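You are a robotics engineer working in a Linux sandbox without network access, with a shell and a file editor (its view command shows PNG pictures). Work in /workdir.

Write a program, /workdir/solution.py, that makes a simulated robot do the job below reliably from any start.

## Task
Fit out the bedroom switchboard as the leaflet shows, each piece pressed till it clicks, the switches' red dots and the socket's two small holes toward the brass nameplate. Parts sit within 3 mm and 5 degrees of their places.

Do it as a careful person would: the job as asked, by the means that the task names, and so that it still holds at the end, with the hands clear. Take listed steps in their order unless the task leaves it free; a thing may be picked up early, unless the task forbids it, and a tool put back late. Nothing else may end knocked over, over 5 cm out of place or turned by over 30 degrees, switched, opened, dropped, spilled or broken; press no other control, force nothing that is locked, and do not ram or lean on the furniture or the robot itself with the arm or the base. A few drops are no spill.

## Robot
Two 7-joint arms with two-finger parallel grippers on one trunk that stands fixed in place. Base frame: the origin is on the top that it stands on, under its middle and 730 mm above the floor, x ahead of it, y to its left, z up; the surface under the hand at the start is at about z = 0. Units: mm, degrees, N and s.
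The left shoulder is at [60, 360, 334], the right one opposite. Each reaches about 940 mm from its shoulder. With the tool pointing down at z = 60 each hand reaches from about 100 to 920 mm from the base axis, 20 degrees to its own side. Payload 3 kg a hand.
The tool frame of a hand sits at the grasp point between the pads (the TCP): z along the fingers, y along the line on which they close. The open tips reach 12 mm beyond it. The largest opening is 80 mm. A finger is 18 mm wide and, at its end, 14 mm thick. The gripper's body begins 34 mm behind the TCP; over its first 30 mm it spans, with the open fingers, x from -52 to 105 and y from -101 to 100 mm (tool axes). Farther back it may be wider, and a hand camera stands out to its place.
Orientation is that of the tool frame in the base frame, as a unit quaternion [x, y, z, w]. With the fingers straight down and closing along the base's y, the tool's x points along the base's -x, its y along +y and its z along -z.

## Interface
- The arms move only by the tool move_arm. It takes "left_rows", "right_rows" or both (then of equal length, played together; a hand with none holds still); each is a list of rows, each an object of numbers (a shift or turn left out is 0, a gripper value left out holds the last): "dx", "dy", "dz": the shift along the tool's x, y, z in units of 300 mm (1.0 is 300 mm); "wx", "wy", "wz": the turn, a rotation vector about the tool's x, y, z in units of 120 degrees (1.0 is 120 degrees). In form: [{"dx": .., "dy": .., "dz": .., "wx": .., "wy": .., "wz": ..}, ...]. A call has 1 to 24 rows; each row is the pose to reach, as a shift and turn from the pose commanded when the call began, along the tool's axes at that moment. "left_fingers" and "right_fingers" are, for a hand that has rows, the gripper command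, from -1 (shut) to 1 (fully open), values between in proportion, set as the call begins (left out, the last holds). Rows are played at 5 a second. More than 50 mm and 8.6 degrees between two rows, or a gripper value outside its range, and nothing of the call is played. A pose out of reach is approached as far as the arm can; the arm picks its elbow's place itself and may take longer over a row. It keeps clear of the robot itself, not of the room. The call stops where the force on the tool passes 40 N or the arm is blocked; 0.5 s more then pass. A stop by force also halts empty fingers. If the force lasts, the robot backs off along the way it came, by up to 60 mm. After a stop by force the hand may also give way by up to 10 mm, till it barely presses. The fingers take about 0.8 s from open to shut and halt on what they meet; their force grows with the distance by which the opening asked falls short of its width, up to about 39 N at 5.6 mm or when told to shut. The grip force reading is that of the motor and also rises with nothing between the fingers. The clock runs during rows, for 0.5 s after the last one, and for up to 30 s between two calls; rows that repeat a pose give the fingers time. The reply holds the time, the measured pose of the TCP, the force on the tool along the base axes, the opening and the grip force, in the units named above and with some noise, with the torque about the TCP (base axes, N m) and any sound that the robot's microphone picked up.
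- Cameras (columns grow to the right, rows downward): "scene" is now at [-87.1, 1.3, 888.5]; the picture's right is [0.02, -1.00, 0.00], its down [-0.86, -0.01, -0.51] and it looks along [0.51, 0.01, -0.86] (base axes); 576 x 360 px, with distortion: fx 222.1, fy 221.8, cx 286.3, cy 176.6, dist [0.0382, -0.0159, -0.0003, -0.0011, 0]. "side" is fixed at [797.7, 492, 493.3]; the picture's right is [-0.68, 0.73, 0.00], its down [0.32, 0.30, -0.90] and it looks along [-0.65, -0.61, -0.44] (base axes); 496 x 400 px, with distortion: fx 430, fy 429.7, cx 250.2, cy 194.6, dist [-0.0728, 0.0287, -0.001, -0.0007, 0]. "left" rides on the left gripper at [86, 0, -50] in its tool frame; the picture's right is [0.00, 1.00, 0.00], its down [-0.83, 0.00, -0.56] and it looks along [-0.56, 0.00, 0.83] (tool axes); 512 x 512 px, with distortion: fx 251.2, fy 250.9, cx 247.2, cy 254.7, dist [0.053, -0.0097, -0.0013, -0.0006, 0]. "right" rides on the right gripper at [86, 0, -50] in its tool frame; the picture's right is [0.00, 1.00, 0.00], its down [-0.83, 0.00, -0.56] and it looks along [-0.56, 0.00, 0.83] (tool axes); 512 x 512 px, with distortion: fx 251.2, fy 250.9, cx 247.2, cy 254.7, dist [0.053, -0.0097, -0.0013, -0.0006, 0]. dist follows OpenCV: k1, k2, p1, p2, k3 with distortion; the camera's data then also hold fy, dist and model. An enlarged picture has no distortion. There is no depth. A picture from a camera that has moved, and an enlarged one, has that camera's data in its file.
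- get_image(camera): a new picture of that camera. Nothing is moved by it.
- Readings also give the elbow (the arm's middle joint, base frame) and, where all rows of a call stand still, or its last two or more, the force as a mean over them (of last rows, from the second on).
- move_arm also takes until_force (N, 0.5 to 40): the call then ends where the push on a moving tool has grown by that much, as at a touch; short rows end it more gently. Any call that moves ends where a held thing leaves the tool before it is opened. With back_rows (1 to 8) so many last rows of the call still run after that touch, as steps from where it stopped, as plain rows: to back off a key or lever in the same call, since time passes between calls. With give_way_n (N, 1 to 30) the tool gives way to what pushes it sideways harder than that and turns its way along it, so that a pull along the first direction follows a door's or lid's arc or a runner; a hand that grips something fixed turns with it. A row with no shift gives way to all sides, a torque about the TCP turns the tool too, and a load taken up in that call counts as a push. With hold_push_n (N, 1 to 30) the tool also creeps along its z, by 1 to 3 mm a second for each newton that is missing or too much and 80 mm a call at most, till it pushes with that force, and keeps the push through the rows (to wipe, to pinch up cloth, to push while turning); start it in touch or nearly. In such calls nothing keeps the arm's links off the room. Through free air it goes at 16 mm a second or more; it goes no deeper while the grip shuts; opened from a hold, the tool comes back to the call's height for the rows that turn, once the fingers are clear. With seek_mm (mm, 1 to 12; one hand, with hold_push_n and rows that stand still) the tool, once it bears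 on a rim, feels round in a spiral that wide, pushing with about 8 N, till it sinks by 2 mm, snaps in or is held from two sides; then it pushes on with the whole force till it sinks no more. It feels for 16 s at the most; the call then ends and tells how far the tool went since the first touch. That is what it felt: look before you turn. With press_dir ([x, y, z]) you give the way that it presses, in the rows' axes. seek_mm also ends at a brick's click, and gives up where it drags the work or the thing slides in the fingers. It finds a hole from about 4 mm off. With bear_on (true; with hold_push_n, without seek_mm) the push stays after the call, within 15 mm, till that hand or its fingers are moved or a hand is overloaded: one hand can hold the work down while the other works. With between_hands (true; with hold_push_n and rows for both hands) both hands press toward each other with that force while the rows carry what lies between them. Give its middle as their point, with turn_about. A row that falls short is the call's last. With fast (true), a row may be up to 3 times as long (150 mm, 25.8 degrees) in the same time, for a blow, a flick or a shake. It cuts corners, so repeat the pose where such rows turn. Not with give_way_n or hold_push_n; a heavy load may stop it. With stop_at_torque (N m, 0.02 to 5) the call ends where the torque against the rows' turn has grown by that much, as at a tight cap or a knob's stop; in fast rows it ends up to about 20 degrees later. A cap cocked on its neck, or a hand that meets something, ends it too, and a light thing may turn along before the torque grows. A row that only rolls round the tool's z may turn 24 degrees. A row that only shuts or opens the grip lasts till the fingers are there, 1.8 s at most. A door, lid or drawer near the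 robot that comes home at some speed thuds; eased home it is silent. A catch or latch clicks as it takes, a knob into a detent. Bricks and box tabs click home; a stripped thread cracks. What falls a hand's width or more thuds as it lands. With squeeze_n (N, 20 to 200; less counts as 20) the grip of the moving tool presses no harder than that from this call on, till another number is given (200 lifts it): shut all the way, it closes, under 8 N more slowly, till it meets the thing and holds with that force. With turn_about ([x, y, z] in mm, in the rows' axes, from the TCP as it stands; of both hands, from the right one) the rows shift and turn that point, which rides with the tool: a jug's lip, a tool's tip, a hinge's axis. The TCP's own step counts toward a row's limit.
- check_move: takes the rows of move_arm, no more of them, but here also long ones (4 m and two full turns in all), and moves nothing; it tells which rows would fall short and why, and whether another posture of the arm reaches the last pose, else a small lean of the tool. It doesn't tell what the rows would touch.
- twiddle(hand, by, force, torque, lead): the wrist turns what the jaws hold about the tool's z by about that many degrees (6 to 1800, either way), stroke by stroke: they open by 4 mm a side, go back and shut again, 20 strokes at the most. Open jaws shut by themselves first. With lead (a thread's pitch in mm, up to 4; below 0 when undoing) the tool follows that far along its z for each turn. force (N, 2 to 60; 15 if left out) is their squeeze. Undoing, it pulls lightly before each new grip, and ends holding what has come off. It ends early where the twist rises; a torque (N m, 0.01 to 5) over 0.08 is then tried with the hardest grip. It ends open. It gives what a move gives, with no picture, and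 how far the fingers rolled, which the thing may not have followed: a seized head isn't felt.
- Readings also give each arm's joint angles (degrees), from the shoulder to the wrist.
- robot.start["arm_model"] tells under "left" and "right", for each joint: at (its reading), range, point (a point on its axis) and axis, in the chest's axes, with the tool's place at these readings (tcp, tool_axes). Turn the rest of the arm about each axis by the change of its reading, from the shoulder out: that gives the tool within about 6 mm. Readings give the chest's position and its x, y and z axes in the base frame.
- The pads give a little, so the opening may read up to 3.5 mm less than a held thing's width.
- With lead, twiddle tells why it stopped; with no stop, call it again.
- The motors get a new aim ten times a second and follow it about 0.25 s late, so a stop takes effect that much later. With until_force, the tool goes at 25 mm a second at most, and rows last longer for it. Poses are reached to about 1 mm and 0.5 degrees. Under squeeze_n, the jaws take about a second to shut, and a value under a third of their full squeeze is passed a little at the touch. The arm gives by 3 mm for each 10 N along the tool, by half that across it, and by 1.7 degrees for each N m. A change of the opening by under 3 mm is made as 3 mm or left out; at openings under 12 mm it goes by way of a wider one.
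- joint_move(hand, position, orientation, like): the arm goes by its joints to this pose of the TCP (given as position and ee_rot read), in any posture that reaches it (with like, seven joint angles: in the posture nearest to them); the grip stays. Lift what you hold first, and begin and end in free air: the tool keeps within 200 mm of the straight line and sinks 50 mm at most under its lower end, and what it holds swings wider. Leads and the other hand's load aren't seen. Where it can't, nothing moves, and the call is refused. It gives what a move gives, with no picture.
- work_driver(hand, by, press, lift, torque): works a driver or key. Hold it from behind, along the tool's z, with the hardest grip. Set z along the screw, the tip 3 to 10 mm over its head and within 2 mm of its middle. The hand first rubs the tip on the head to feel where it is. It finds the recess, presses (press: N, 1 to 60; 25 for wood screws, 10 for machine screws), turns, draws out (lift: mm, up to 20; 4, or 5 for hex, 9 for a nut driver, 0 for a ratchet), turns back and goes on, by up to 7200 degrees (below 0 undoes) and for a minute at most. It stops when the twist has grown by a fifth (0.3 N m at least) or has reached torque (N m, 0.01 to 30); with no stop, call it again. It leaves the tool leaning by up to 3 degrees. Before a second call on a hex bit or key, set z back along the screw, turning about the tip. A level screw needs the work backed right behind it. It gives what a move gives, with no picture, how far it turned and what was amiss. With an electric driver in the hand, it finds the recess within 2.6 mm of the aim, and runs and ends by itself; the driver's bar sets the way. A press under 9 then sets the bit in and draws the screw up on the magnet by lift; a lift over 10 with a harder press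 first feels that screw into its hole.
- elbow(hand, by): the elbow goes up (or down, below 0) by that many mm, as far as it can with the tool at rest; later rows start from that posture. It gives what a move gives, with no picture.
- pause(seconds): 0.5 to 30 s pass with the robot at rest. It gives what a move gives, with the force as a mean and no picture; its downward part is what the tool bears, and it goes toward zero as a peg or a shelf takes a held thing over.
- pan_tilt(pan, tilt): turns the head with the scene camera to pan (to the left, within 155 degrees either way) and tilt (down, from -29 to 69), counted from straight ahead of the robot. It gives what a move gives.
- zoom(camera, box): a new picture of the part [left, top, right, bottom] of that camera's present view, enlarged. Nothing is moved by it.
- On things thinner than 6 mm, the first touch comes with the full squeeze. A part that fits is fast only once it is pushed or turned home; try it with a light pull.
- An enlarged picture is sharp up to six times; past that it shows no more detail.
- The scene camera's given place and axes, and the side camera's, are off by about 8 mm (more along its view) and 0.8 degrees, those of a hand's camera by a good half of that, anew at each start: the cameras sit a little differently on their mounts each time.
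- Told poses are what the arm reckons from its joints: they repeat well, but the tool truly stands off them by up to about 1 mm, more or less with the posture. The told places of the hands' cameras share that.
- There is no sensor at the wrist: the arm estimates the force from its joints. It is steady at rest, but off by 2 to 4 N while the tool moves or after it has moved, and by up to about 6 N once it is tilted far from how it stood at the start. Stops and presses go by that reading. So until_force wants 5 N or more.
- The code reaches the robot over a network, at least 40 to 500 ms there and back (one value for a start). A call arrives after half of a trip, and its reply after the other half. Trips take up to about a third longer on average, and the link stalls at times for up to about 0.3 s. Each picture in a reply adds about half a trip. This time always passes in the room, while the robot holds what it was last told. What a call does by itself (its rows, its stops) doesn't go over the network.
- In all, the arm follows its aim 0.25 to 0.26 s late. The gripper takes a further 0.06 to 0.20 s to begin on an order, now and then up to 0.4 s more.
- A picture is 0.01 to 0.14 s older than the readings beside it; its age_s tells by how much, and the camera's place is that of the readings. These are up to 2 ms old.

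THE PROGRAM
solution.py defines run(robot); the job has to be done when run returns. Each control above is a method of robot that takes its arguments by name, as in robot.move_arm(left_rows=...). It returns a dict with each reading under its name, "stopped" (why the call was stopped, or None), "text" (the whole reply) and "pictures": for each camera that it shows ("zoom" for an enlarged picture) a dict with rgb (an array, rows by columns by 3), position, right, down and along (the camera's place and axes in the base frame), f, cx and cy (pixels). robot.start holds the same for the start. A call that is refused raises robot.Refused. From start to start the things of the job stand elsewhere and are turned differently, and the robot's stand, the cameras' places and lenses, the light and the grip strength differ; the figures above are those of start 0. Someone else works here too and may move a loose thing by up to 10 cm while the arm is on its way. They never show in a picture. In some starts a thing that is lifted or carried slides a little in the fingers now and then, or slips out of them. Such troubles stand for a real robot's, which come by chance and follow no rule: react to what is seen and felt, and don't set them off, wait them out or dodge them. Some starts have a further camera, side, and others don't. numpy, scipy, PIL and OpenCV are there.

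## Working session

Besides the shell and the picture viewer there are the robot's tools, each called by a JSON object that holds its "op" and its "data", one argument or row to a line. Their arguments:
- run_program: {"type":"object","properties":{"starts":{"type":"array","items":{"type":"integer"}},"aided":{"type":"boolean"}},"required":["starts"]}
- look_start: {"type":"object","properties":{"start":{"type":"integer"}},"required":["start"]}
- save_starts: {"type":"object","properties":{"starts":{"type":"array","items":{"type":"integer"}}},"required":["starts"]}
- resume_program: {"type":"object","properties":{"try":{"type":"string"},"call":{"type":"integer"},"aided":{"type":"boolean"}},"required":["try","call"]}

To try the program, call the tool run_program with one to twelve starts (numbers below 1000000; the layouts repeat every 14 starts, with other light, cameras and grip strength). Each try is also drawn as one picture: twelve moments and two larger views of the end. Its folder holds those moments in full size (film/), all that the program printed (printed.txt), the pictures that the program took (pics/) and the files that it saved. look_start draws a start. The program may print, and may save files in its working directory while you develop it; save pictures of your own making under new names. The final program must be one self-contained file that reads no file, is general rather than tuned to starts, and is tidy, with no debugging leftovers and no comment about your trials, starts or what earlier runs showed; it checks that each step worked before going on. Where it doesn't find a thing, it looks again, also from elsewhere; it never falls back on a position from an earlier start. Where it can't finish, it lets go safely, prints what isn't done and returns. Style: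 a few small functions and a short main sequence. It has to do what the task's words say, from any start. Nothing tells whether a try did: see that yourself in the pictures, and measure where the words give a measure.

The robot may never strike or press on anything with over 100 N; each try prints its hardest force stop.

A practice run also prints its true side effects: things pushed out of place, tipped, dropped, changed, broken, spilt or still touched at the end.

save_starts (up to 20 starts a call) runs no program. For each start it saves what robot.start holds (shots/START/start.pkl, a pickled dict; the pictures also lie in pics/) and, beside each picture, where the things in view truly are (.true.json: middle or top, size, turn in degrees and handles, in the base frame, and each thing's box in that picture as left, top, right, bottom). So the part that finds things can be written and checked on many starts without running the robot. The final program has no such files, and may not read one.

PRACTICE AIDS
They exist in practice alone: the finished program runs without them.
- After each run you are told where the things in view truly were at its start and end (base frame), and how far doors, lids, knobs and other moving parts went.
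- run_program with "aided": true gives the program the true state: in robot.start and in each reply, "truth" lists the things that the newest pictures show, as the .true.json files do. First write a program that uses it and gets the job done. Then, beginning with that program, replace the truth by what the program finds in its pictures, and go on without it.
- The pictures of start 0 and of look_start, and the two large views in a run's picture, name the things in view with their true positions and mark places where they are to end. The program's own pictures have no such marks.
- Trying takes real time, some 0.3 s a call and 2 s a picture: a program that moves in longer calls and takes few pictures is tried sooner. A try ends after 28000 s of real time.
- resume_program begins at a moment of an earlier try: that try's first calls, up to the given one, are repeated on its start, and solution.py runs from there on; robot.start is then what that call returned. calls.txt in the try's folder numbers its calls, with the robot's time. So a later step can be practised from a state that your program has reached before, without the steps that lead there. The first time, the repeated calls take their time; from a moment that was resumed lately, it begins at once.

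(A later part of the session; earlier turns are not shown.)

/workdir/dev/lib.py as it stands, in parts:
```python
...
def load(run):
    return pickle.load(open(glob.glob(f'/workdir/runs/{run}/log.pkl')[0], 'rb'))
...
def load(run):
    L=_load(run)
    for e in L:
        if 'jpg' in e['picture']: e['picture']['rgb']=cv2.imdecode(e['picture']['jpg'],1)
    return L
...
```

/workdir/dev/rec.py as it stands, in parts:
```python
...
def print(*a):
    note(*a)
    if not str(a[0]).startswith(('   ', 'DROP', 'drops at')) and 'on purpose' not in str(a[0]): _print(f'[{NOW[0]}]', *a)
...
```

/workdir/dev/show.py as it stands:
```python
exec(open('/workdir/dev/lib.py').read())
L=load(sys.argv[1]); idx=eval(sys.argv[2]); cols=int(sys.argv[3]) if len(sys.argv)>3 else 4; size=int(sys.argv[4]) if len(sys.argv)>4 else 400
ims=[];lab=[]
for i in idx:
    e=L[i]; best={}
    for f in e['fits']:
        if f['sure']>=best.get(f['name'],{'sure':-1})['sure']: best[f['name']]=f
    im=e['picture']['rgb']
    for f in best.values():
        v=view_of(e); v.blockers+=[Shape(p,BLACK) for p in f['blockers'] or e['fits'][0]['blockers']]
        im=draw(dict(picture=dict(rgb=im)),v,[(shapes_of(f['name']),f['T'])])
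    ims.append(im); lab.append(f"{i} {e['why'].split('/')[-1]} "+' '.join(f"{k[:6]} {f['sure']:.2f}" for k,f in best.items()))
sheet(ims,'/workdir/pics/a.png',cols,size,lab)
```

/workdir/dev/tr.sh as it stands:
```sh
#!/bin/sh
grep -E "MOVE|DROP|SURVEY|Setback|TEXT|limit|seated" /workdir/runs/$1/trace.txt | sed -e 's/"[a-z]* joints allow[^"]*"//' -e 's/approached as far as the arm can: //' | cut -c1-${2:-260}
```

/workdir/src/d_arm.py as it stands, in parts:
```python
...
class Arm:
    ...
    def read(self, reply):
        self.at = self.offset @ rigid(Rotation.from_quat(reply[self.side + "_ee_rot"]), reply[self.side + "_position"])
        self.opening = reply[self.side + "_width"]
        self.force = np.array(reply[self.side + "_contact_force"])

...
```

```bash
cd /workdir; for s in 29 30 31 32 33; do echo == $s; dev/tr.sh 018_start$s 200 | grep -v "seated\|tilt [0-2]>0\|on purpose" | grep -v "missing \[\]" | head -22; done
```

```text
== 29
[55 t152]     TEXT ['right hand out of reach, row 4 (row 4: the arm would meet the other arm; short by 11.0 mm and 6.0 degrees)', ] [-26.2, -26.8, -33.4, 153.4, -18.4, 50.9, -14.6] [43.5, 62.3, 47.8, 
[55 t152] DROP socket [280.1 329.7 135. ] u 0.10
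[55 t152] Setback: row 1 steps farther than a row can; nothing moved.
[138 t319] DROP indicator [243.3 131.5 135. ] u 0.90
[194 t708] SURVEY [] missing ['indicator']
[194 t708] Setback: no indicator was found.
[229 t919] Setback: no hand can get at the indicator.
[260 t1127] Setback: no hand can get at the indicator.
[308 t1505] SURVEY [] missing ['indicator']
[308 t1505] Setback: no indicator was found.
[346 t1715] Setback: no hand can get at the indicator.
[375 t1919] Setback: no hand can get at the indicator.
== 30
[84 t292] DROP regulator [282.3 222.  135. ] u 0.10
[89 t303]     TEXT ['right hand out of reach, row 4 (row 4: the arm would meet the other arm; short by 16.0 mm and 5.0 degrees)', ] [-25.3, -26.9, -34.0, 153.4, -19.0, 51.0, -14.2] [27.5, 44.8, 58.1, 
[90 t304]     TEXT ['right hand out of reach, row 1 (row 1: the arm would meet the other arm; short by 39.0 mm and 0.0 degrees)', ] [-25.3, -26.9, -34.0, 153.4, -19.0, 51.0, -14.1] [27.5, 44.7, 58.1, 
[91 t308]     TEXT [] [-25.3, -26.9, -34.0, 153.4, -19.0, 51.0, -14.2] [-59.6, -22.5, 0.7, 153.6, 0.6, 49.2, -29.4]
[150 t556] Setback: the indicator is not where it was.
[191 t775] DROP indicator [280.  226.8 135. ] u 0.42
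[248 t1104] SURVEY [] missing ['indicator']
[248 t1104] Setback: no indicator was found.
[281 t1355] MOVE indicator [234.1  90.7  93.4] left w22.3 yaw 172 lean -33 -> [342.2 -77.7  22.5] -99 lean 52 tilt 175>90
[284 t1404] Setback: the indicator is not where it was.
[355 t1846] MOVE indicator [341.6 252.7  18. ] right w45 yaw -35 lean 5 -> [292.4 242.8  17. ] -9 lean 2 tilt 87>84
[361 t1867] Setback: the hand met something on its way down to the indicator.
[390 t2055] MOVE indicator [331.8 239.2  17.3] right w45 yaw 145 lean -32 -> seat 81 lean 52 tilt 85>0
[613 t2562]     TEXT [, 'the left tool went since the first touch: [-3.2, -1.7, -0.2]'] [-11.5, 56.3, 73.8, 140.3, -77.3, 53.4, -128.8] [-2.6, -39.2, -56.7, 152.0, -38.1, 58.4, -0.1]
[619 t2570] MOVE light [ 420.4 -330.7   11. ] right w36.2 yaw 177 lean 0 -> seat -9 lean 1 tilt 0>1
[630 t2604] DROP light [ 301.9 -111.5  135. ] u 0.57
[635 t2614]     TEXT ["right hand out of reach, row 1 (row 1: the arm would meet the robot's body; short by 16.0 mm and 5.0 degrees)", ] [-160.6, 73.0, 111.0, 147.8, -63.5, 86.3, 19.5] [64.3, -23.8, -
[636 t2616]     TEXT ["right hand out of reach, row 1 (row 1: the arm would meet the robot's body; short by 35.0 mm and 0.0 degrees)", ] [-160.6, 73.0, 111.0, 147.8, -63.5, 86.3, 19.5] [65.0, -25.6, -
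[637 t2620]     TEXT [] [-160.6, 73.0, 111.0, 147.8, -63.5, 86.3, 19.5] [-59.5, -22.6, 0.7, 153.7, 0.4, 49.1, -29.3]
[671 t2890] SURVEY [] missing ['light']
[671 t2890] Setback: no light was found.
[701 t3076] Setback: no hand can get at the light.
== 31
[120 t263]     TEXT [, 'the left tool went since the first touch: [0.9, -2.6, -7.5]', 'stopped in row 2 (left hand): it sank and bears again, or is held from two sides; the commanded pose is now the m
[125 t269]     stopped: row 3 (left hand): the force on the tool passed its limit at 43 N (the readings are from after the stop) | heard: None [184.8, 7.4, 85.9] [-1.1, -0.1, 3.0] 43.7
[129 t274] Setback: the switchboard is not where it was.
[181 t593] SURVEY [] missing ['indicator']
[181 t593] Setback: no indicator was found.
[231 t942] SURVEY [] missing ['indicator']
[231 t942] Setback: no indicator was found.
[266 t1138] MOVE indicator [186.8   6.   55.5] left w45 yaw 102 lean -3 -> seat -78 lean -0 tilt 4>0
[271 t1184] Setback: the indicator is not where it was.
[323 t1509] SURVEY [] missing ['indicator']
[323 t1509] Setback: no indicator was found.
[376 t1855] SURVEY [] missing ['indicator']
[376 t1855] Setback: no indicator was found.
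[425 t2194] SURVEY [('knob', [270.0, -437.0, 15.0], 180)] missing ['indicator']
[425 t2194] Setback: no indicator was found.
== 32
[71 t304] DROP socket [250.2 131.  135. ] u 0.50
[100 t389] MOVE socket [337.1 112.3  32.5] left w45 yaw -141 lean -9 -> [344.8 -75.6  33.1] -91 lean 52 tilt 172>112
[149 t624] MOVE socket [344.6 -85.4  20.2] right w45 yaw 90 lean 54 -> [345. -60.   0.] 179 lean -30 tilt 84>0
[222 t789] Setback: the indicator is not where it was.
[264 t903] Setback: the indicator did not click home.
[284 t970] Setback: no hand can get at the indicator.
[303 t1043] Setback: no hand can get at the indicator.
[320 t1123] Setback: no hand can get at the indicator.
[342 t1197] Setback: no hand can get at the indicator.
[361 t1269] Setback: no hand can get at the indicator.
== 33
[86 t258] Setback: the left hand did not get where it was sent.
[176 t459] DROP bell [200.6 149.7 135. ] u 0.16
[241 t809] SURVEY [] missing ['bell']
[241 t809] Setback: no bell was found.
[298 t1171] SURVEY [] missing ['bell']
[298 t1171] Setback: no bell was found.
[347 t1525] SURVEY [] missing ['bell']
[347 t1525] Setback: no bell was found.
[401 t1878] SURVEY [] missing ['bell']
[401 t1878] Setback: no bell was found.
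[450 t2156] MOVE bell [211.6 -95.5  93.6] left w22.3 yaw -180 lean -42 -> [ 362.5 -180.    19.6] -180 lean 52 tilt 173>82
[454 t2211] Setback: the bell is not where it was.
[506 t2533] SURVEY [] missing ['bell']
[506 t2533] Setback: no bell was found.
```

```bash
cd /workdir; for s in 34 35 38 39; do echo == $s; dev/tr.sh 018_start$s 200 | grep -v "seated\|tilt [0-2]>0\|on purpose" | grep -v "missing \[\]" | head -27; done
```

```text
== 34
[130 t282] DROP bell [212.8   2.  135. ] u 0.52
[162 t358] MOVE bell [250.7 113.2  20.3] right w45 yaw 87 lean 1 -> [307.2 137.4  17. ] 99 lean 6 tilt 89>84
[177 t422] MOVE bell [307.2 137.4  17. ] left w45 yaw -81 lean 47 -> [ 312.3 -119.6    1.1] -171 lean -30 tilt 84>8
[295 t758] DROP switch [361.2 131.3 135. ] u 0.11
[342 t972] Setback: the left hand did not get where it was sent.
[382 t1158] MOVE switch [300.  210.6  16.5] right w45 yaw -166 lean 32 -> [338.1 178.8  11.2] 9 lean -30 tilt 85>23
[385 t1213]     TEXT ['right hand out of reach, row 10 (row 10: the arm would meet the other arm; short by 22.0 mm and 6.0 degrees)', ] [-44.2, -23.1, -14.9, 153.7, -7.8, 49.2, -22.8] [72.7, 5.8, 5.7,
[385 t1213] Setback: the right hand did not get where it was sent.
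[424 t1390] MOVE switch [300.8 211.2  17.3] right w45 yaw -166 lean 40 -> [312.4 240.4   9.1] -171 lean -38 tilt 85>8
[428 t1446]     TEXT ['right hand out of reach, row 11 (row 11: the arm would meet the other arm; short by 23.0 mm and 6.0 degrees)', ] [-53.1, -22.7, -5.7, 153.9, -2.8, 48.6, -26.7] [73.5, 3.0, 7.3, 
[428 t1446] Setback: the right hand did not get where it was sent.
[462 t1597] MOVE switch [300.3 211.   17.3] right w45 yaw -166 lean 40 -> [347.4 120.4   9.1] -171 lean -38 tilt 85>8
[465 t1653]     TEXT ['right hand out of reach, row 10 (row 10: the arm would meet the other arm; short by 17.0 mm and 4.0 degrees)', ] [-60.1, -22.8, 1.5, 154.2, 0.9, 48.4, -29.6] [74.0, 5.0, 6.5, 13
[465 t1653] Setback: the right hand did not get where it was sent.
[510 t1877] MOVE switch [300.2 210.8  16.9] right w45 yaw 14 lean 5 -> [307.  137.9  17. ] 99 lean 6 tilt 85>84
[523 t1944] MOVE switch [307.  137.9  17. ] left w45 yaw -81 lean 47 -> [ 312.4 -179.6    1.1] -171 lean -30 tilt 84>8
[603 t2251] MOVE switch [195.  148.6  43.4] right w22.3 yaw 175 lean -22 -> [342.1  17.9  26.4] 99 lean 52 tilt 172>98
[648 t2445] MOVE switch [339.3  23.2  18.5] left w22.3 yaw -81 lean 50 -> [ 345. -120.    0.] -171 lean -30 tilt 80>0
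[725 t2632] DROP knob [ 258.4 -471.2  135. ] u 0.11
[740 t2666] MOVE knob [ 270.  -443.    24.8] right w29.7 yaw -91 lean 45 -> [ 318.1 -118.6   18. ] -171 lean -30 tilt 180>105
[775 t2817] MOVE knob [ 319.8 -114.3   14.4] left w29.7 yaw -169 lean 7 -> [344.7 128.5  22.8] -88 lean 7 tilt 90>90
[790 t2882] MOVE knob [344.7 128.5  22.8] left w29.7 yaw -88 lean 52 -> seat 129 lean -38 tilt 90>0
[841 t2975] Setback: the light did not click home.
[854 t3011] Setback: the light is not where it was.
[881 t3068]     stopped: row 2 (left hand): the force on the tool passed its limit at 46 N (the readings are from after the stop) | heard: None [201.3, -94.8, 84.9] [0.0, 4.4, 3.8] 35.4
== 35
[61 t194] DROP socket [239.9  66.2 135. ] u 0.61
[105 t511] MOVE socket [234.3 133.3  40. ] right w45 yaw -168 lean -0 -> [310. -60.  32.] -171 lean -0 tilt 179>180
[119 t578] MOVE socket [310. -60.  32.] left w45 yaw 9 lean 38 -> [324.5 -57.8  35.5] -171 lean -23 tilt 180>120
[168 t790] MOVE socket [341.3 -55.3  19.1] left w45 yaw 9 lean 3 -> [ 396.5 -117.5   18.5] 9 lean 3 tilt 80>80
[170 t826] MOVE socket [341.4 -55.5  18.8] left w45 yaw 9 lean 3 -> [347.5 -76.5  18.5] -81 lean 3 tilt 80>80
[183 t850] MOVE socket [347.5 -76.5  18.5] right w45 yaw 99 lean 50 -> seat -171 lean -30 tilt 80>0
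[273 t1004] DROP bell [211.8 175.2 135. ] u 0.09
[324 t1322] SURVEY [] missing ['bell']
[324 t1322] Setback: no bell was found.
[376 t1638] SURVEY [] missing ['bell']
[376 t1638] Setback: no bell was found.
[428 t1975] SURVEY [] missing ['bell']
[428 t1975] Setback: no bell was found.
[477 t2307] SURVEY [] missing ['bell']
[477 t2307] Setback: no bell was found.
[528 t2621] SURVEY [] missing ['bell']
[528 t2621] Setback: no bell was found.
[566 t2839] MOVE bell [207.4  -7.2  91. ] left w45 yaw -82 lean 42 -> [363.1 -62.6  18.8] 9 lean -22 tilt 169>105
[573 t2890] Setback: the bell is not between the fingers.
== 38
[56 t162] DROP socket [239.8 139.2 135. ] u 0.60
[87 t255] Setback: no hand can get at the socket.
[121 t510] MOVE socket [222.2 154.8  28.2] right w45 yaw -112 lean -32 -> [345.  60.   0.] 89 lean 52 tilt 85>0
[198 t714] DROP indicator [337.2 282.2 135. ] u 0.17
[230 t823] MOVE indicator [199.5 207.1  16.6] left w45 yaw -87 lean 43 -> [379.6 -17.8   9. ] -91 lean 43 tilt 84>84
[233 t896] Setback: the indicator is not where it was.
[258 t1001] Setback: no hand can get at the indicator.
[294 t1260] MOVE indicator [200.  206.9  17.1] left w45 yaw -87 lean 43 -> [327.8  -0.4   9. ] -1 lean 43 tilt 85>84
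[298 t1309] Setback: the indicator is not where it was.
[361 t1728] Setback: no hand can get at the indicator.
[386 t1848] Setback: no hand can get at the indicator.
[422 t2082] MOVE indicator [200.3 207.2  17.1] left w45 yaw -87 lean 43 -> [327.8  -0.4   9. ] -1 lean 43 tilt 85>84
[426 t2130] Setback: the indicator is not where it was.
== 39
[132 t306] DROP bell [203.4 122.5 135. ] u 0.34
[188 t755] SURVEY [('bell', [82.0, 111.0, 12.0], 88)] missing ['light']
[188 t755] MOVE bell [ 98.8 117.5  11.4] left w45 yaw -160 lean 43 -> [343.  235.9  10.2] 65 lean -30 tilt 88>15
[189 t793] Setback: row 22 steps farther than a row can; nothing moved.
[230 t1004] MOVE bell [ 98.9 117.   10.6] left w45 yaw -160 lean 42 -> [312.3 239.9   9.1] 178 lean -38 tilt 87>8
[231 t1043]     TEXT ["left hand out of reach, row 20 (row 20: the arm would meet the robot's body; short by 4.0 mm and 1.0 degrees)", ] [88.8, -33.0, 10.0, 167.7, 7.8, 45.1, -39.7] [-62.4, -22.8, 3.9
[231 t1043] Setback: the left hand did not get where it was sent.
[231 t1043] Setback: row 12 steps farther than a row can; nothing moved.
[231 t1043] Setback: row 12 steps farther than a row can; nothing moved.
[231 t1043] Setback: row 12 steps farther than a row can; nothing moved.
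[231 t1043] Setback: row 12 steps farther than a row can; nothing moved.
```

```bash
cd /workdir; echo == 31; awk -F'[][ ]' '$2>=100 && $2<=130' runs/018_start31/trace.txt | sed -e 's/"[a-z]* joints allow[^"]*"//' | cut -c1-190; echo == 32; awk -F'[][ ]' '$2>=215 && $2<=284' runs/018_start32/trace.txt | grep -v survey | cut -c1-170; echo == 33;  awk -F'[][ ]' '$2>=76 && $2<=86' runs/018_start33/trace.txt | cut -c1-190; echo == 34;  awk -F'[][ ]' '$2>=828 && $2<=887' runs/018_start34/trace.txt | grep -v survey | cut -c1-170; grep -c "left the tool" runs/018*/trace.txt
```

```text
== 31
[102 t225]   v38 press/look board1 sure 1.00 moved [-0.3  0.2  0.3  0.   0.  -0. ] at [199.9 -78.2   0.3] -78.2
[102 t225]   v38 press/look regulator sure 1.00 moved [ 0.1 -0.   0.4 -0.  -0.1  0. ] at [ 216.4 -157.    32.7] 101.8
[102 t225]    seated [-0.  -0.1  0.4 -0.   0.   0. ] 1.0
[102 t225] MOVE indicator [374.  255.5   7.7] left w45 yaw -88 lean 0 -> seat 102 lean -0 tilt 0>0
[104 t230]   v39 pick/look indicator sure 1.00 moved [-0.6 -0.7  0.6 -0.  -0.  -0. ] at [373.5 254.9   8.3] 91.9
[106 t234]   v40 pick/look indicator sure 1.00 moved [-0.3 -0.   0.3  0.1 -0.1 -0. ] at [373.2 254.8   8.6] 91.9
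[109 t237]   v41 pick/look indicator sure 0.99 moved [-0.1 -0.  -0.2  0.1  0.1 -0.2] at [372.9 254.5   8.6] 92.2
[112 t245]   v42 line_up/look indicator sure 0.39 moved [ 0.1 -0.1  1.8 -0.   1.2 -0. ] at [181.5  10.5  87.8] -77.8
[112 t245]   v42 line_up/look indicator sure 0.97 moved [-0.2 -0.1  4.7 -0.1 -0.1  0. ] at [181.3  11.6  84.9] -77.9
[112 t245]   v42 line_up/look board2 sure 1.00 moved [-0.1  2.1 -0.1 -0.  -0.1 -0. ] at [201.9 -77.7   0.3] -78.3
[115 t249]   v43 line_up/look indicator sure 0.45 moved [ 0.3  0.1  1.4 -0.   1.3 -0. ] at [184.   11.7  55.5] -78.3
[115 t249]   v43 line_up/look indicator sure 0.90 moved [-0.3  0.1  4.4 -0.   3.4 -0. ] at [184.2  10.9  52.6] -78.3
[115 t249]   v43 line_up/look board2 sure 1.00 moved [-0.1  0.1  0.2 -0.  -0.1  0.1] at [202.1 -77.6   0.7] -78.2
[118 t253]    entry [ 0.2 -0.1 22.1 -0.1 -0.2  0.1]
[119 t254]     stopped: row 4 (left hand): TOUCH | heard: None [183.9, 10.6, 93.6] [-0.5, -0.7, -0.6] 43.7
[119 t254]    in [ 1.1 -0.2 18.6 -0.1 -0.2  0. ]
[120 t263]     stopped: row 2 (left hand): it sank and bears again, or is held from two sides | heard: None [184.9, 7.5, 85.9] [0.1, 0.0, 2.6] 43.7
[120 t263]     TEXT [, 'the left tool went since the first touch: [0.9, -2.6, -7.5]', 'stopped in row 2 (left hand): it sank and bears again, or is held from two sides; the commanded pose is
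[120 t263]    sought [ 4.2  0.  10.9 -0.2 -0.  -0.6] [0.1 0.  2.6]
[121 t264]    press 11.0 [-0.8  2.2  9.6] False
[122 t266]    press 11.0 [-2.1  4.6 17.7] False
[123 t267]    press 11.0 [-3.3  7.1 26.5] False
[124 t268]    press 10.9 [-4.  10.  35.7] False
[125 t269]     stopped: row 3 (left hand): the force on the tool passed its limit at 43 N (the readings are from after the stop) | heard: None [184.8, 7.4, 85.9] [-1.1, -0.1, 3.0] 43.7
[125 t269]    press 11.0 [-1.1 -0.1  3. ] False
[129 t274]   v44 press/look board2 sure 0.57 moved [-0.1  0.3 -0.1 -0.  -0.  -0.2] at [202.7 -81.2   0.6] -78.4
[129 t274] Setback: the switchboard is not where it was.
== 32
[215 t779]    press 1.0 [ 0.   6.5 16.5] False
[216 t780]     stopped:  | heard: snap [199.9, -150.9, 68.8] [-1.4, 7.8, 19.1] 44.4
[216 t780]    press 0.1 [-1.4  7.8 19.1] True
[220 t784]   v92 press/look board1 sure 1.00 moved [0.4 0.1 0.2 0.  0.  0. ] at [200.7 -70.1  -0.3] -90.7
[220 t784]   v92 press/look regulator sure 0.99 moved [-0.  -0.   0.3  0.   0.   0. ] at [ 199.8 -150.6   32.1] 89.4
[220 t784]    seated [-0.   0.   0.3  0.  -0.   0. ] 0.9931972789115646
[220 t784] MOVE indicator [379.2 285.1   8.9] left w45 yaw -90 lean -0 -> seat -91 lean -0 tilt 0>0
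[222 t789]   v93 pick/look indicator sure 0.10 moved [-10.1  -9.    6.8   0.    0.   -0.3] at [369.1 276.1  15.7] 90.0
[222 t789] Setback: the indicator is not where it was.
[241 t853] SURVEY [('indicator', [298.0, 317.0, 27.0], 0)] missing []
[241 t853] MOVE indicator [297.9 316.6   9.4] right w45 yaw 89 lean 0 -> seat 89 lean -0 tilt 0>0
[243 t876]   v108 pick/look indicator sure 0.99 moved [ 0.5  1.  -1.   0.   0.  -0.6] at [298.4 317.7   8.4] 88.3
[245 t879]   v109 pick/look indicator sure 1.00 moved [-0.1 -0.1  0.1 -0.  -0.  -0.1] at [298.2 317.6   8.4] 88.2
[248 t882]   v110 pick/look indicator sure 1.00 moved [ 0.1  0.  -0.   0.   0.  -0.2] at [298.2 317.4   8.4] 88.1
[250 t886]   v111 line_up/look indicator sure 1.00 moved [ 0.1  0.1  0.1 -0.  -0.2 -0. ] at [201.6  21.3  89.6] 89.4
[250 t886]   v111 line_up/look board2 sure 1.00 moved [ 1.2 -0.8  0.2 -0.   0.1 -0.6] at [201.2 -69.5   0.3] -91.3
[253 t889]   v112 line_up/look indicator sure 0.86 moved [ 0.1  0.  -0.1  0.   0.2 -0. ] at [203.   22.2  56.2] 88.9
[253 t889]   v112 line_up/look board2 sure 1.00 moved [ 0.1  0.2  0.1 -0.   0.1 -0. ] at [201.  -69.5   0.5] -91.3
[255 t892]    entry [-0.  -0.5 22.1  0.  -0.2  0.2]
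[256 t895]     stopped: row 11 (right hand): TOUCH | heard: None [203.7, 21.8, 71.4] [-1.6, -4.0, 5.9] 44.2
[256 t895]    in [-0.2 -0.2  5.5  0.  -0.2  0. ]
[257 t896]    press 5.5 [-0.4 -2.7  4.5] False
[258 t897]    press 5.5 [-1.2 -4.9 11.8] False
[259 t898]    press 2.7 [-2.7 -4.1  9.7] False
[260 t899]     stopped:  | heard: snap [203.9, 22.0, 66.4] [-2.2, -5.4, 12.1] 44.2
[260 t899]    press 0.5 [-2.2 -5.4 12.1] True
[264 t903]   v113 press/look board2 sure 1.00 moved [-0.1  0.4 -0.1  0.   0.   0. ] at [200.8 -69.6   0.5] -91.3
[264 t903]   v113 press/look indicator sure 0.57 moved [ 0.4 -0.   0.2 -0.3 -0.1  0. ] at [203.2  22.4  32.4] 88.7
[264 t903]    seated [-0.  -0.4  0.2 -0.1  0.3  0. ] 0.56641805
[264 t903] Setback: the indicator did not click home.
[284 t970] SURVEY [('indicator', [202.0, 21.0, 49.0], 1)] missing []
[284 t970] Setback: no hand can get at the indicator.
== 33
[76 t233]   v32 press/look board0 sure 0.99 moved [-0.2 -0.2  0.   0.  -0.   0.1] at [206.5 -87.2  -0.2] -89.4
[76 t233]   v32 press/look socket sure 0.90 moved [-0.1 -0.   0.3 -0.   0.1  0.1] at [206.  -52.7  32.1] -89.3
[76 t233]    seated [ 0.  -0.1  0.3 -0.1 -0.   0.1] 0.8959537572254336
[76 t233] MOVE regulator [286.9 156.8   8.1] left w45 yaw -176 lean -7 -> seat -179 lean -7 tilt 0>0
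[80 t247]   v33 pick/look regulator sure 1.00 moved [ 0.7 -0.4 -0.2 -0.   0.2  0. ] at [287.6 156.4   7.9] 93.7
[82 t251]   v34 pick/look regulator sure 0.99 moved [ 0.2 -0.1  0.4 -0.   0.2 -0. ] at [287.8 156.3   8.3] 93.7
[85 t256]   v35 pick/look regulator sure 0.97 moved [ 0.  -0.2 -0.3 -0.  -0.1 -0. ] at [287.8 156.4   8.2] 93.7
[86 t258]     stopped: row 4 (left hand): the held thing left the tool | heard: None [301.7, 157.1, 141.8] [-1.2, -0.6, 0.7] 9.4
[86 t258] Setback: the left hand did not get where it was sent.
== 34
[828 t2958]   v345 line_up/look light sure 0.88 moved [-0.1 -0.  -0.2 -0.1 -0.5  0. ] at [202.5 -94.9  68.9] 99.9
[828 t2958]   v345 line_up/look board9 sure 0.82 moved [-0.3  0.1 -0.  -0.1 -0.1 -0.1] at [ 216.6 -127.5    0.7] -80.0
[831 t2962]    entry [ 0.2 -0.4 17.   0.  -0.1 -0.1]
[832 t2964]     stopped: row 9 (right hand): TOUCH | heard: None [204.2, -94.2, 90.9] [-4.5, -1.2, 3.7] 35.4
[832 t2964]    in [ 0.4 -0.6  4.9  0.2  0.3  0. ]
[833 t2966]    press 4.9 [-5.3 -2.4  7.3] False
[834 t2967]    press 4.7 [-6.5 -3.5 13.8] False
[835 t2968]    press 3.6 [-6.5 -4.1 17.9] False
[836 t2970]    press 2.9 [-7.1 -5.9 22.4] False
[837 t2971]     stopped:  | heard: snap [204.4, -94.0, 85.9] [-5.7, -4.4, 18.1] 35.4
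[837 t2971]    press -0.1 [-5.7 -4.4 18.1] True
[841 t2975]   v346 press/look board9 sure 0.93 moved [ 0.1  0.4 -0.3  0.  -0.   0.3] at [ 217.  -126.7    0.4] -79.8
[841 t2975]   v346 press/look light sure 0.49 moved [-2.6 -0.5  6.5 -0.   0.1  0.2] at [199.6 -95.   56. ] 100.4
[841 t2975]    seated [-0.   2.6  6.5  0.1  0.   0.2] 0.4906976744186047
[841 t2975] Setback: the light did not click home.
[850 t3000] SURVEY [('light', [200.0, -93.0, 84.0], 1)] missing []
[850 t3000] MOVE light [199.5 -93.5  48.4] left w36.2 yaw 10 lean 1 -> seat 9 lean -0 tilt 1>0
[854 t3011]   v351 pick/look light sure 0.60 moved [-8.5 -1.9 11.2  0.   0.  -0.5] at [191.  -95.4  59.6] -80.9
[854 t3011] Setback: the light is not where it was.
[864 t3037] SURVEY [('light', [202.0, -92.0, 89.0], 2)] missing []
[864 t3037] MOVE light [201.1 -92.5  53.6] left w36.2 yaw -171 lean -2 -> seat -171 lean -0 tilt 2>0
[868 t3049]   v356 pick/look light sure 0.85 moved [-0.1 -2.  -3.3  0.2  0.   0.8] at [201.  -94.6  50.3] -80.0
[870 t3053]   v357 pick/look light sure 0.88 moved [-0.7  0.  -0.3  0.3  0.1  0.1] at [200.3 -94.5  50.1] -80.0
[873 t3057]   v358 pick/look light sure 0.93 moved [-0.1 -0.1 -0.1  0.2 -0.1 -0.1] at [200.5 -94.6  50.1] -79.8
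[874 t3059]    press 1.1 [-0.9  1.3  7. ] False
[875 t3060]    press 1.0 [-1.5  3.3 12.9] False
[876 t3062]    press 0.6 [-2.3  4.5 17.2] False
[877 t3063]    press 0.6 [-3.3  7.  24.2] False
[878 t3064]    press 0.3 [-4.3  8.9 30. ] False
[879 t3066]    press 0.3 [-5.2 10.6 35.6] False
[880 t3067]    press 0.1 [-5.8 11.4 38.2] False
[881 t3068]     stopped: row 2 (left hand): the force on the tool passed its limit at 46 N (the readings are from after the stop) | heard: None [201.3, -94.8, 84.9] [0.0,
[881 t3068]    press -0.0 [0.  4.4 3.8] False
[885 t3073]   v359 press/look board9 sure 0.99 moved [-0.1  1.   0.5  0.  -0.  -0. ] at [ 216.  -126.9    0.5] -80.6
[885 t3073]   v359 press/look light sure 0.94 moved [-0.3  0.1 -0.1  0.   0.2  0.2] at [201.2 -94.2  49.4] -80.4
[885 t3073]    seated [-0.2 -0.2 -0.1 -0.2  0.1  0.2] 0.9383561643835616
[887 t3082] The switchboard is fitted out.
[887 t3082] views 360 sim 3082s real 12862s cpu 2029s
runs/018_start28/trace.txt:0
runs/018_start29/trace.txt:0
runs/018_start30/trace.txt:0
runs/018_start31/trace.txt:0
runs/018_start32/trace.txt:0
runs/018_start33/trace.txt:1
runs/018_start34/trace.txt:1
runs/018_start35/trace.txt:0
runs/018_start36/trace.txt:0
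runs/018_start37/trace.txt:1
runs/018_start38/trace.txt:0
runs/018_start39/trace.txt:0
```

```bash
cd /workdir; for s in 33 34 37; do grep -E "MOVE|left the tool|SURVEY" runs/018_start$s/trace.txt | grep -B1 -A1 "left the tool" | cut -c1-190; done; python3 - <<'E'
exec(open('dev/lib.py').read())
for s,call in ((33,86),(34,342)):
    L=load(f'018_start{s}')
    e=[e for e in L if e['call']>call+3 and e['truth']][2]
    print([(t['name'][:6],t['centre'],t['tilt']) for t in e['truth'] if 'module' in t['name']])
E
python3 dev/show.py 018_start31 "[41,42,43,44]" 4 450; cp pics/a.png pics/b.png;  python3 dev/show.py 018_start32 "[112,113]" 2 450; cp pics/a.png pics/c.png; python3 dev/show.py 018_start34 "[346,351]" 2 450; python3 -c "
from PIL import Image; import numpy as np
a,b,c=[np.array(Image.open(f'/workdir/pics/{n}.png')) for n in 'abc']; Image.fromarray(np.vstack([b,np.hstack([c,a])])).save('/workdir/pics/a.png')"
```

```text
[76 t233] MOVE regulator [286.9 156.8   8.1] left w45 yaw -176 lean -7 -> seat -179 lean -7 tilt 0>0
[86 t258]     stopped: row 4 (left hand): the held thing left the tool | heard: None [301.7, 157.1, 141.8] [-1.2, -0.6, 0.7] 9.4
[115 t336] SURVEY [('regulator', [301.0, 139.0, 25.0], 0)] missing []
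[334 t919] MOVE switch [191.4 244.5   8. ] left w22.3 yaw 9 lean 45 -> [ 345. -120.    0.] 9 lean 45 tilt 0>0
[342 t972]     stopped: row 5 (left hand): the held thing left the tool | heard: None [228.8, 247.9, 155.2] [-2.4, -0.8, -1.4] 0.0
[382 t1158] SURVEY [('switch', [282.0, 206.0, 18.0], 85), ('switch', [196.0, 147.0, 26.0], 171)] missing []
[181 t535] MOVE socket [203.3 -41.7  34.1] left w45 yaw -3 lean -0 -> seat 177 lean -0 tilt 0>0
[191 t582]     stopped: row 23 (left hand): the held thing left the tool | heard: pop [214.7, -45.3, 139.6] [1.4, 0.4, 1.5] 0.0
[244 t988] SURVEY [] missing ['socket']
[('indica', [367.0, 252.0, 26.0], 0), ('bell m', [200.0, 200.0, 26.0], 0), ('socket', [206.0, -54.0, 48.0], 0), ('regula', [303.0, 138.0, 29.0], 0), ('switch', [195.0, 270.0, 27.0], 0), ('switch', [205.0, 130.0, 27.0], 0), ('switch', [373.0, 172.0, 27.0], 0), ('module', [285.0, 206.0, 4.0], 0)]
[('indica', [200.0, -37.0, 50.0], 0), ('bell m', [220.0, -150.0, 50.0], 0), ('socket', [210.0, -94.0, 48.0], 0), ('regula', [230.0, -207.0, 53.0], 0), ('switch', [283.0, 206.0, 19.0], 84), ('switch', [204.0, -60.0, 51.0], 1), ('switch', [196.0, 146.0, 25.0], 172), ('module', [288.0, 187.0, 4.0], 0)]
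```

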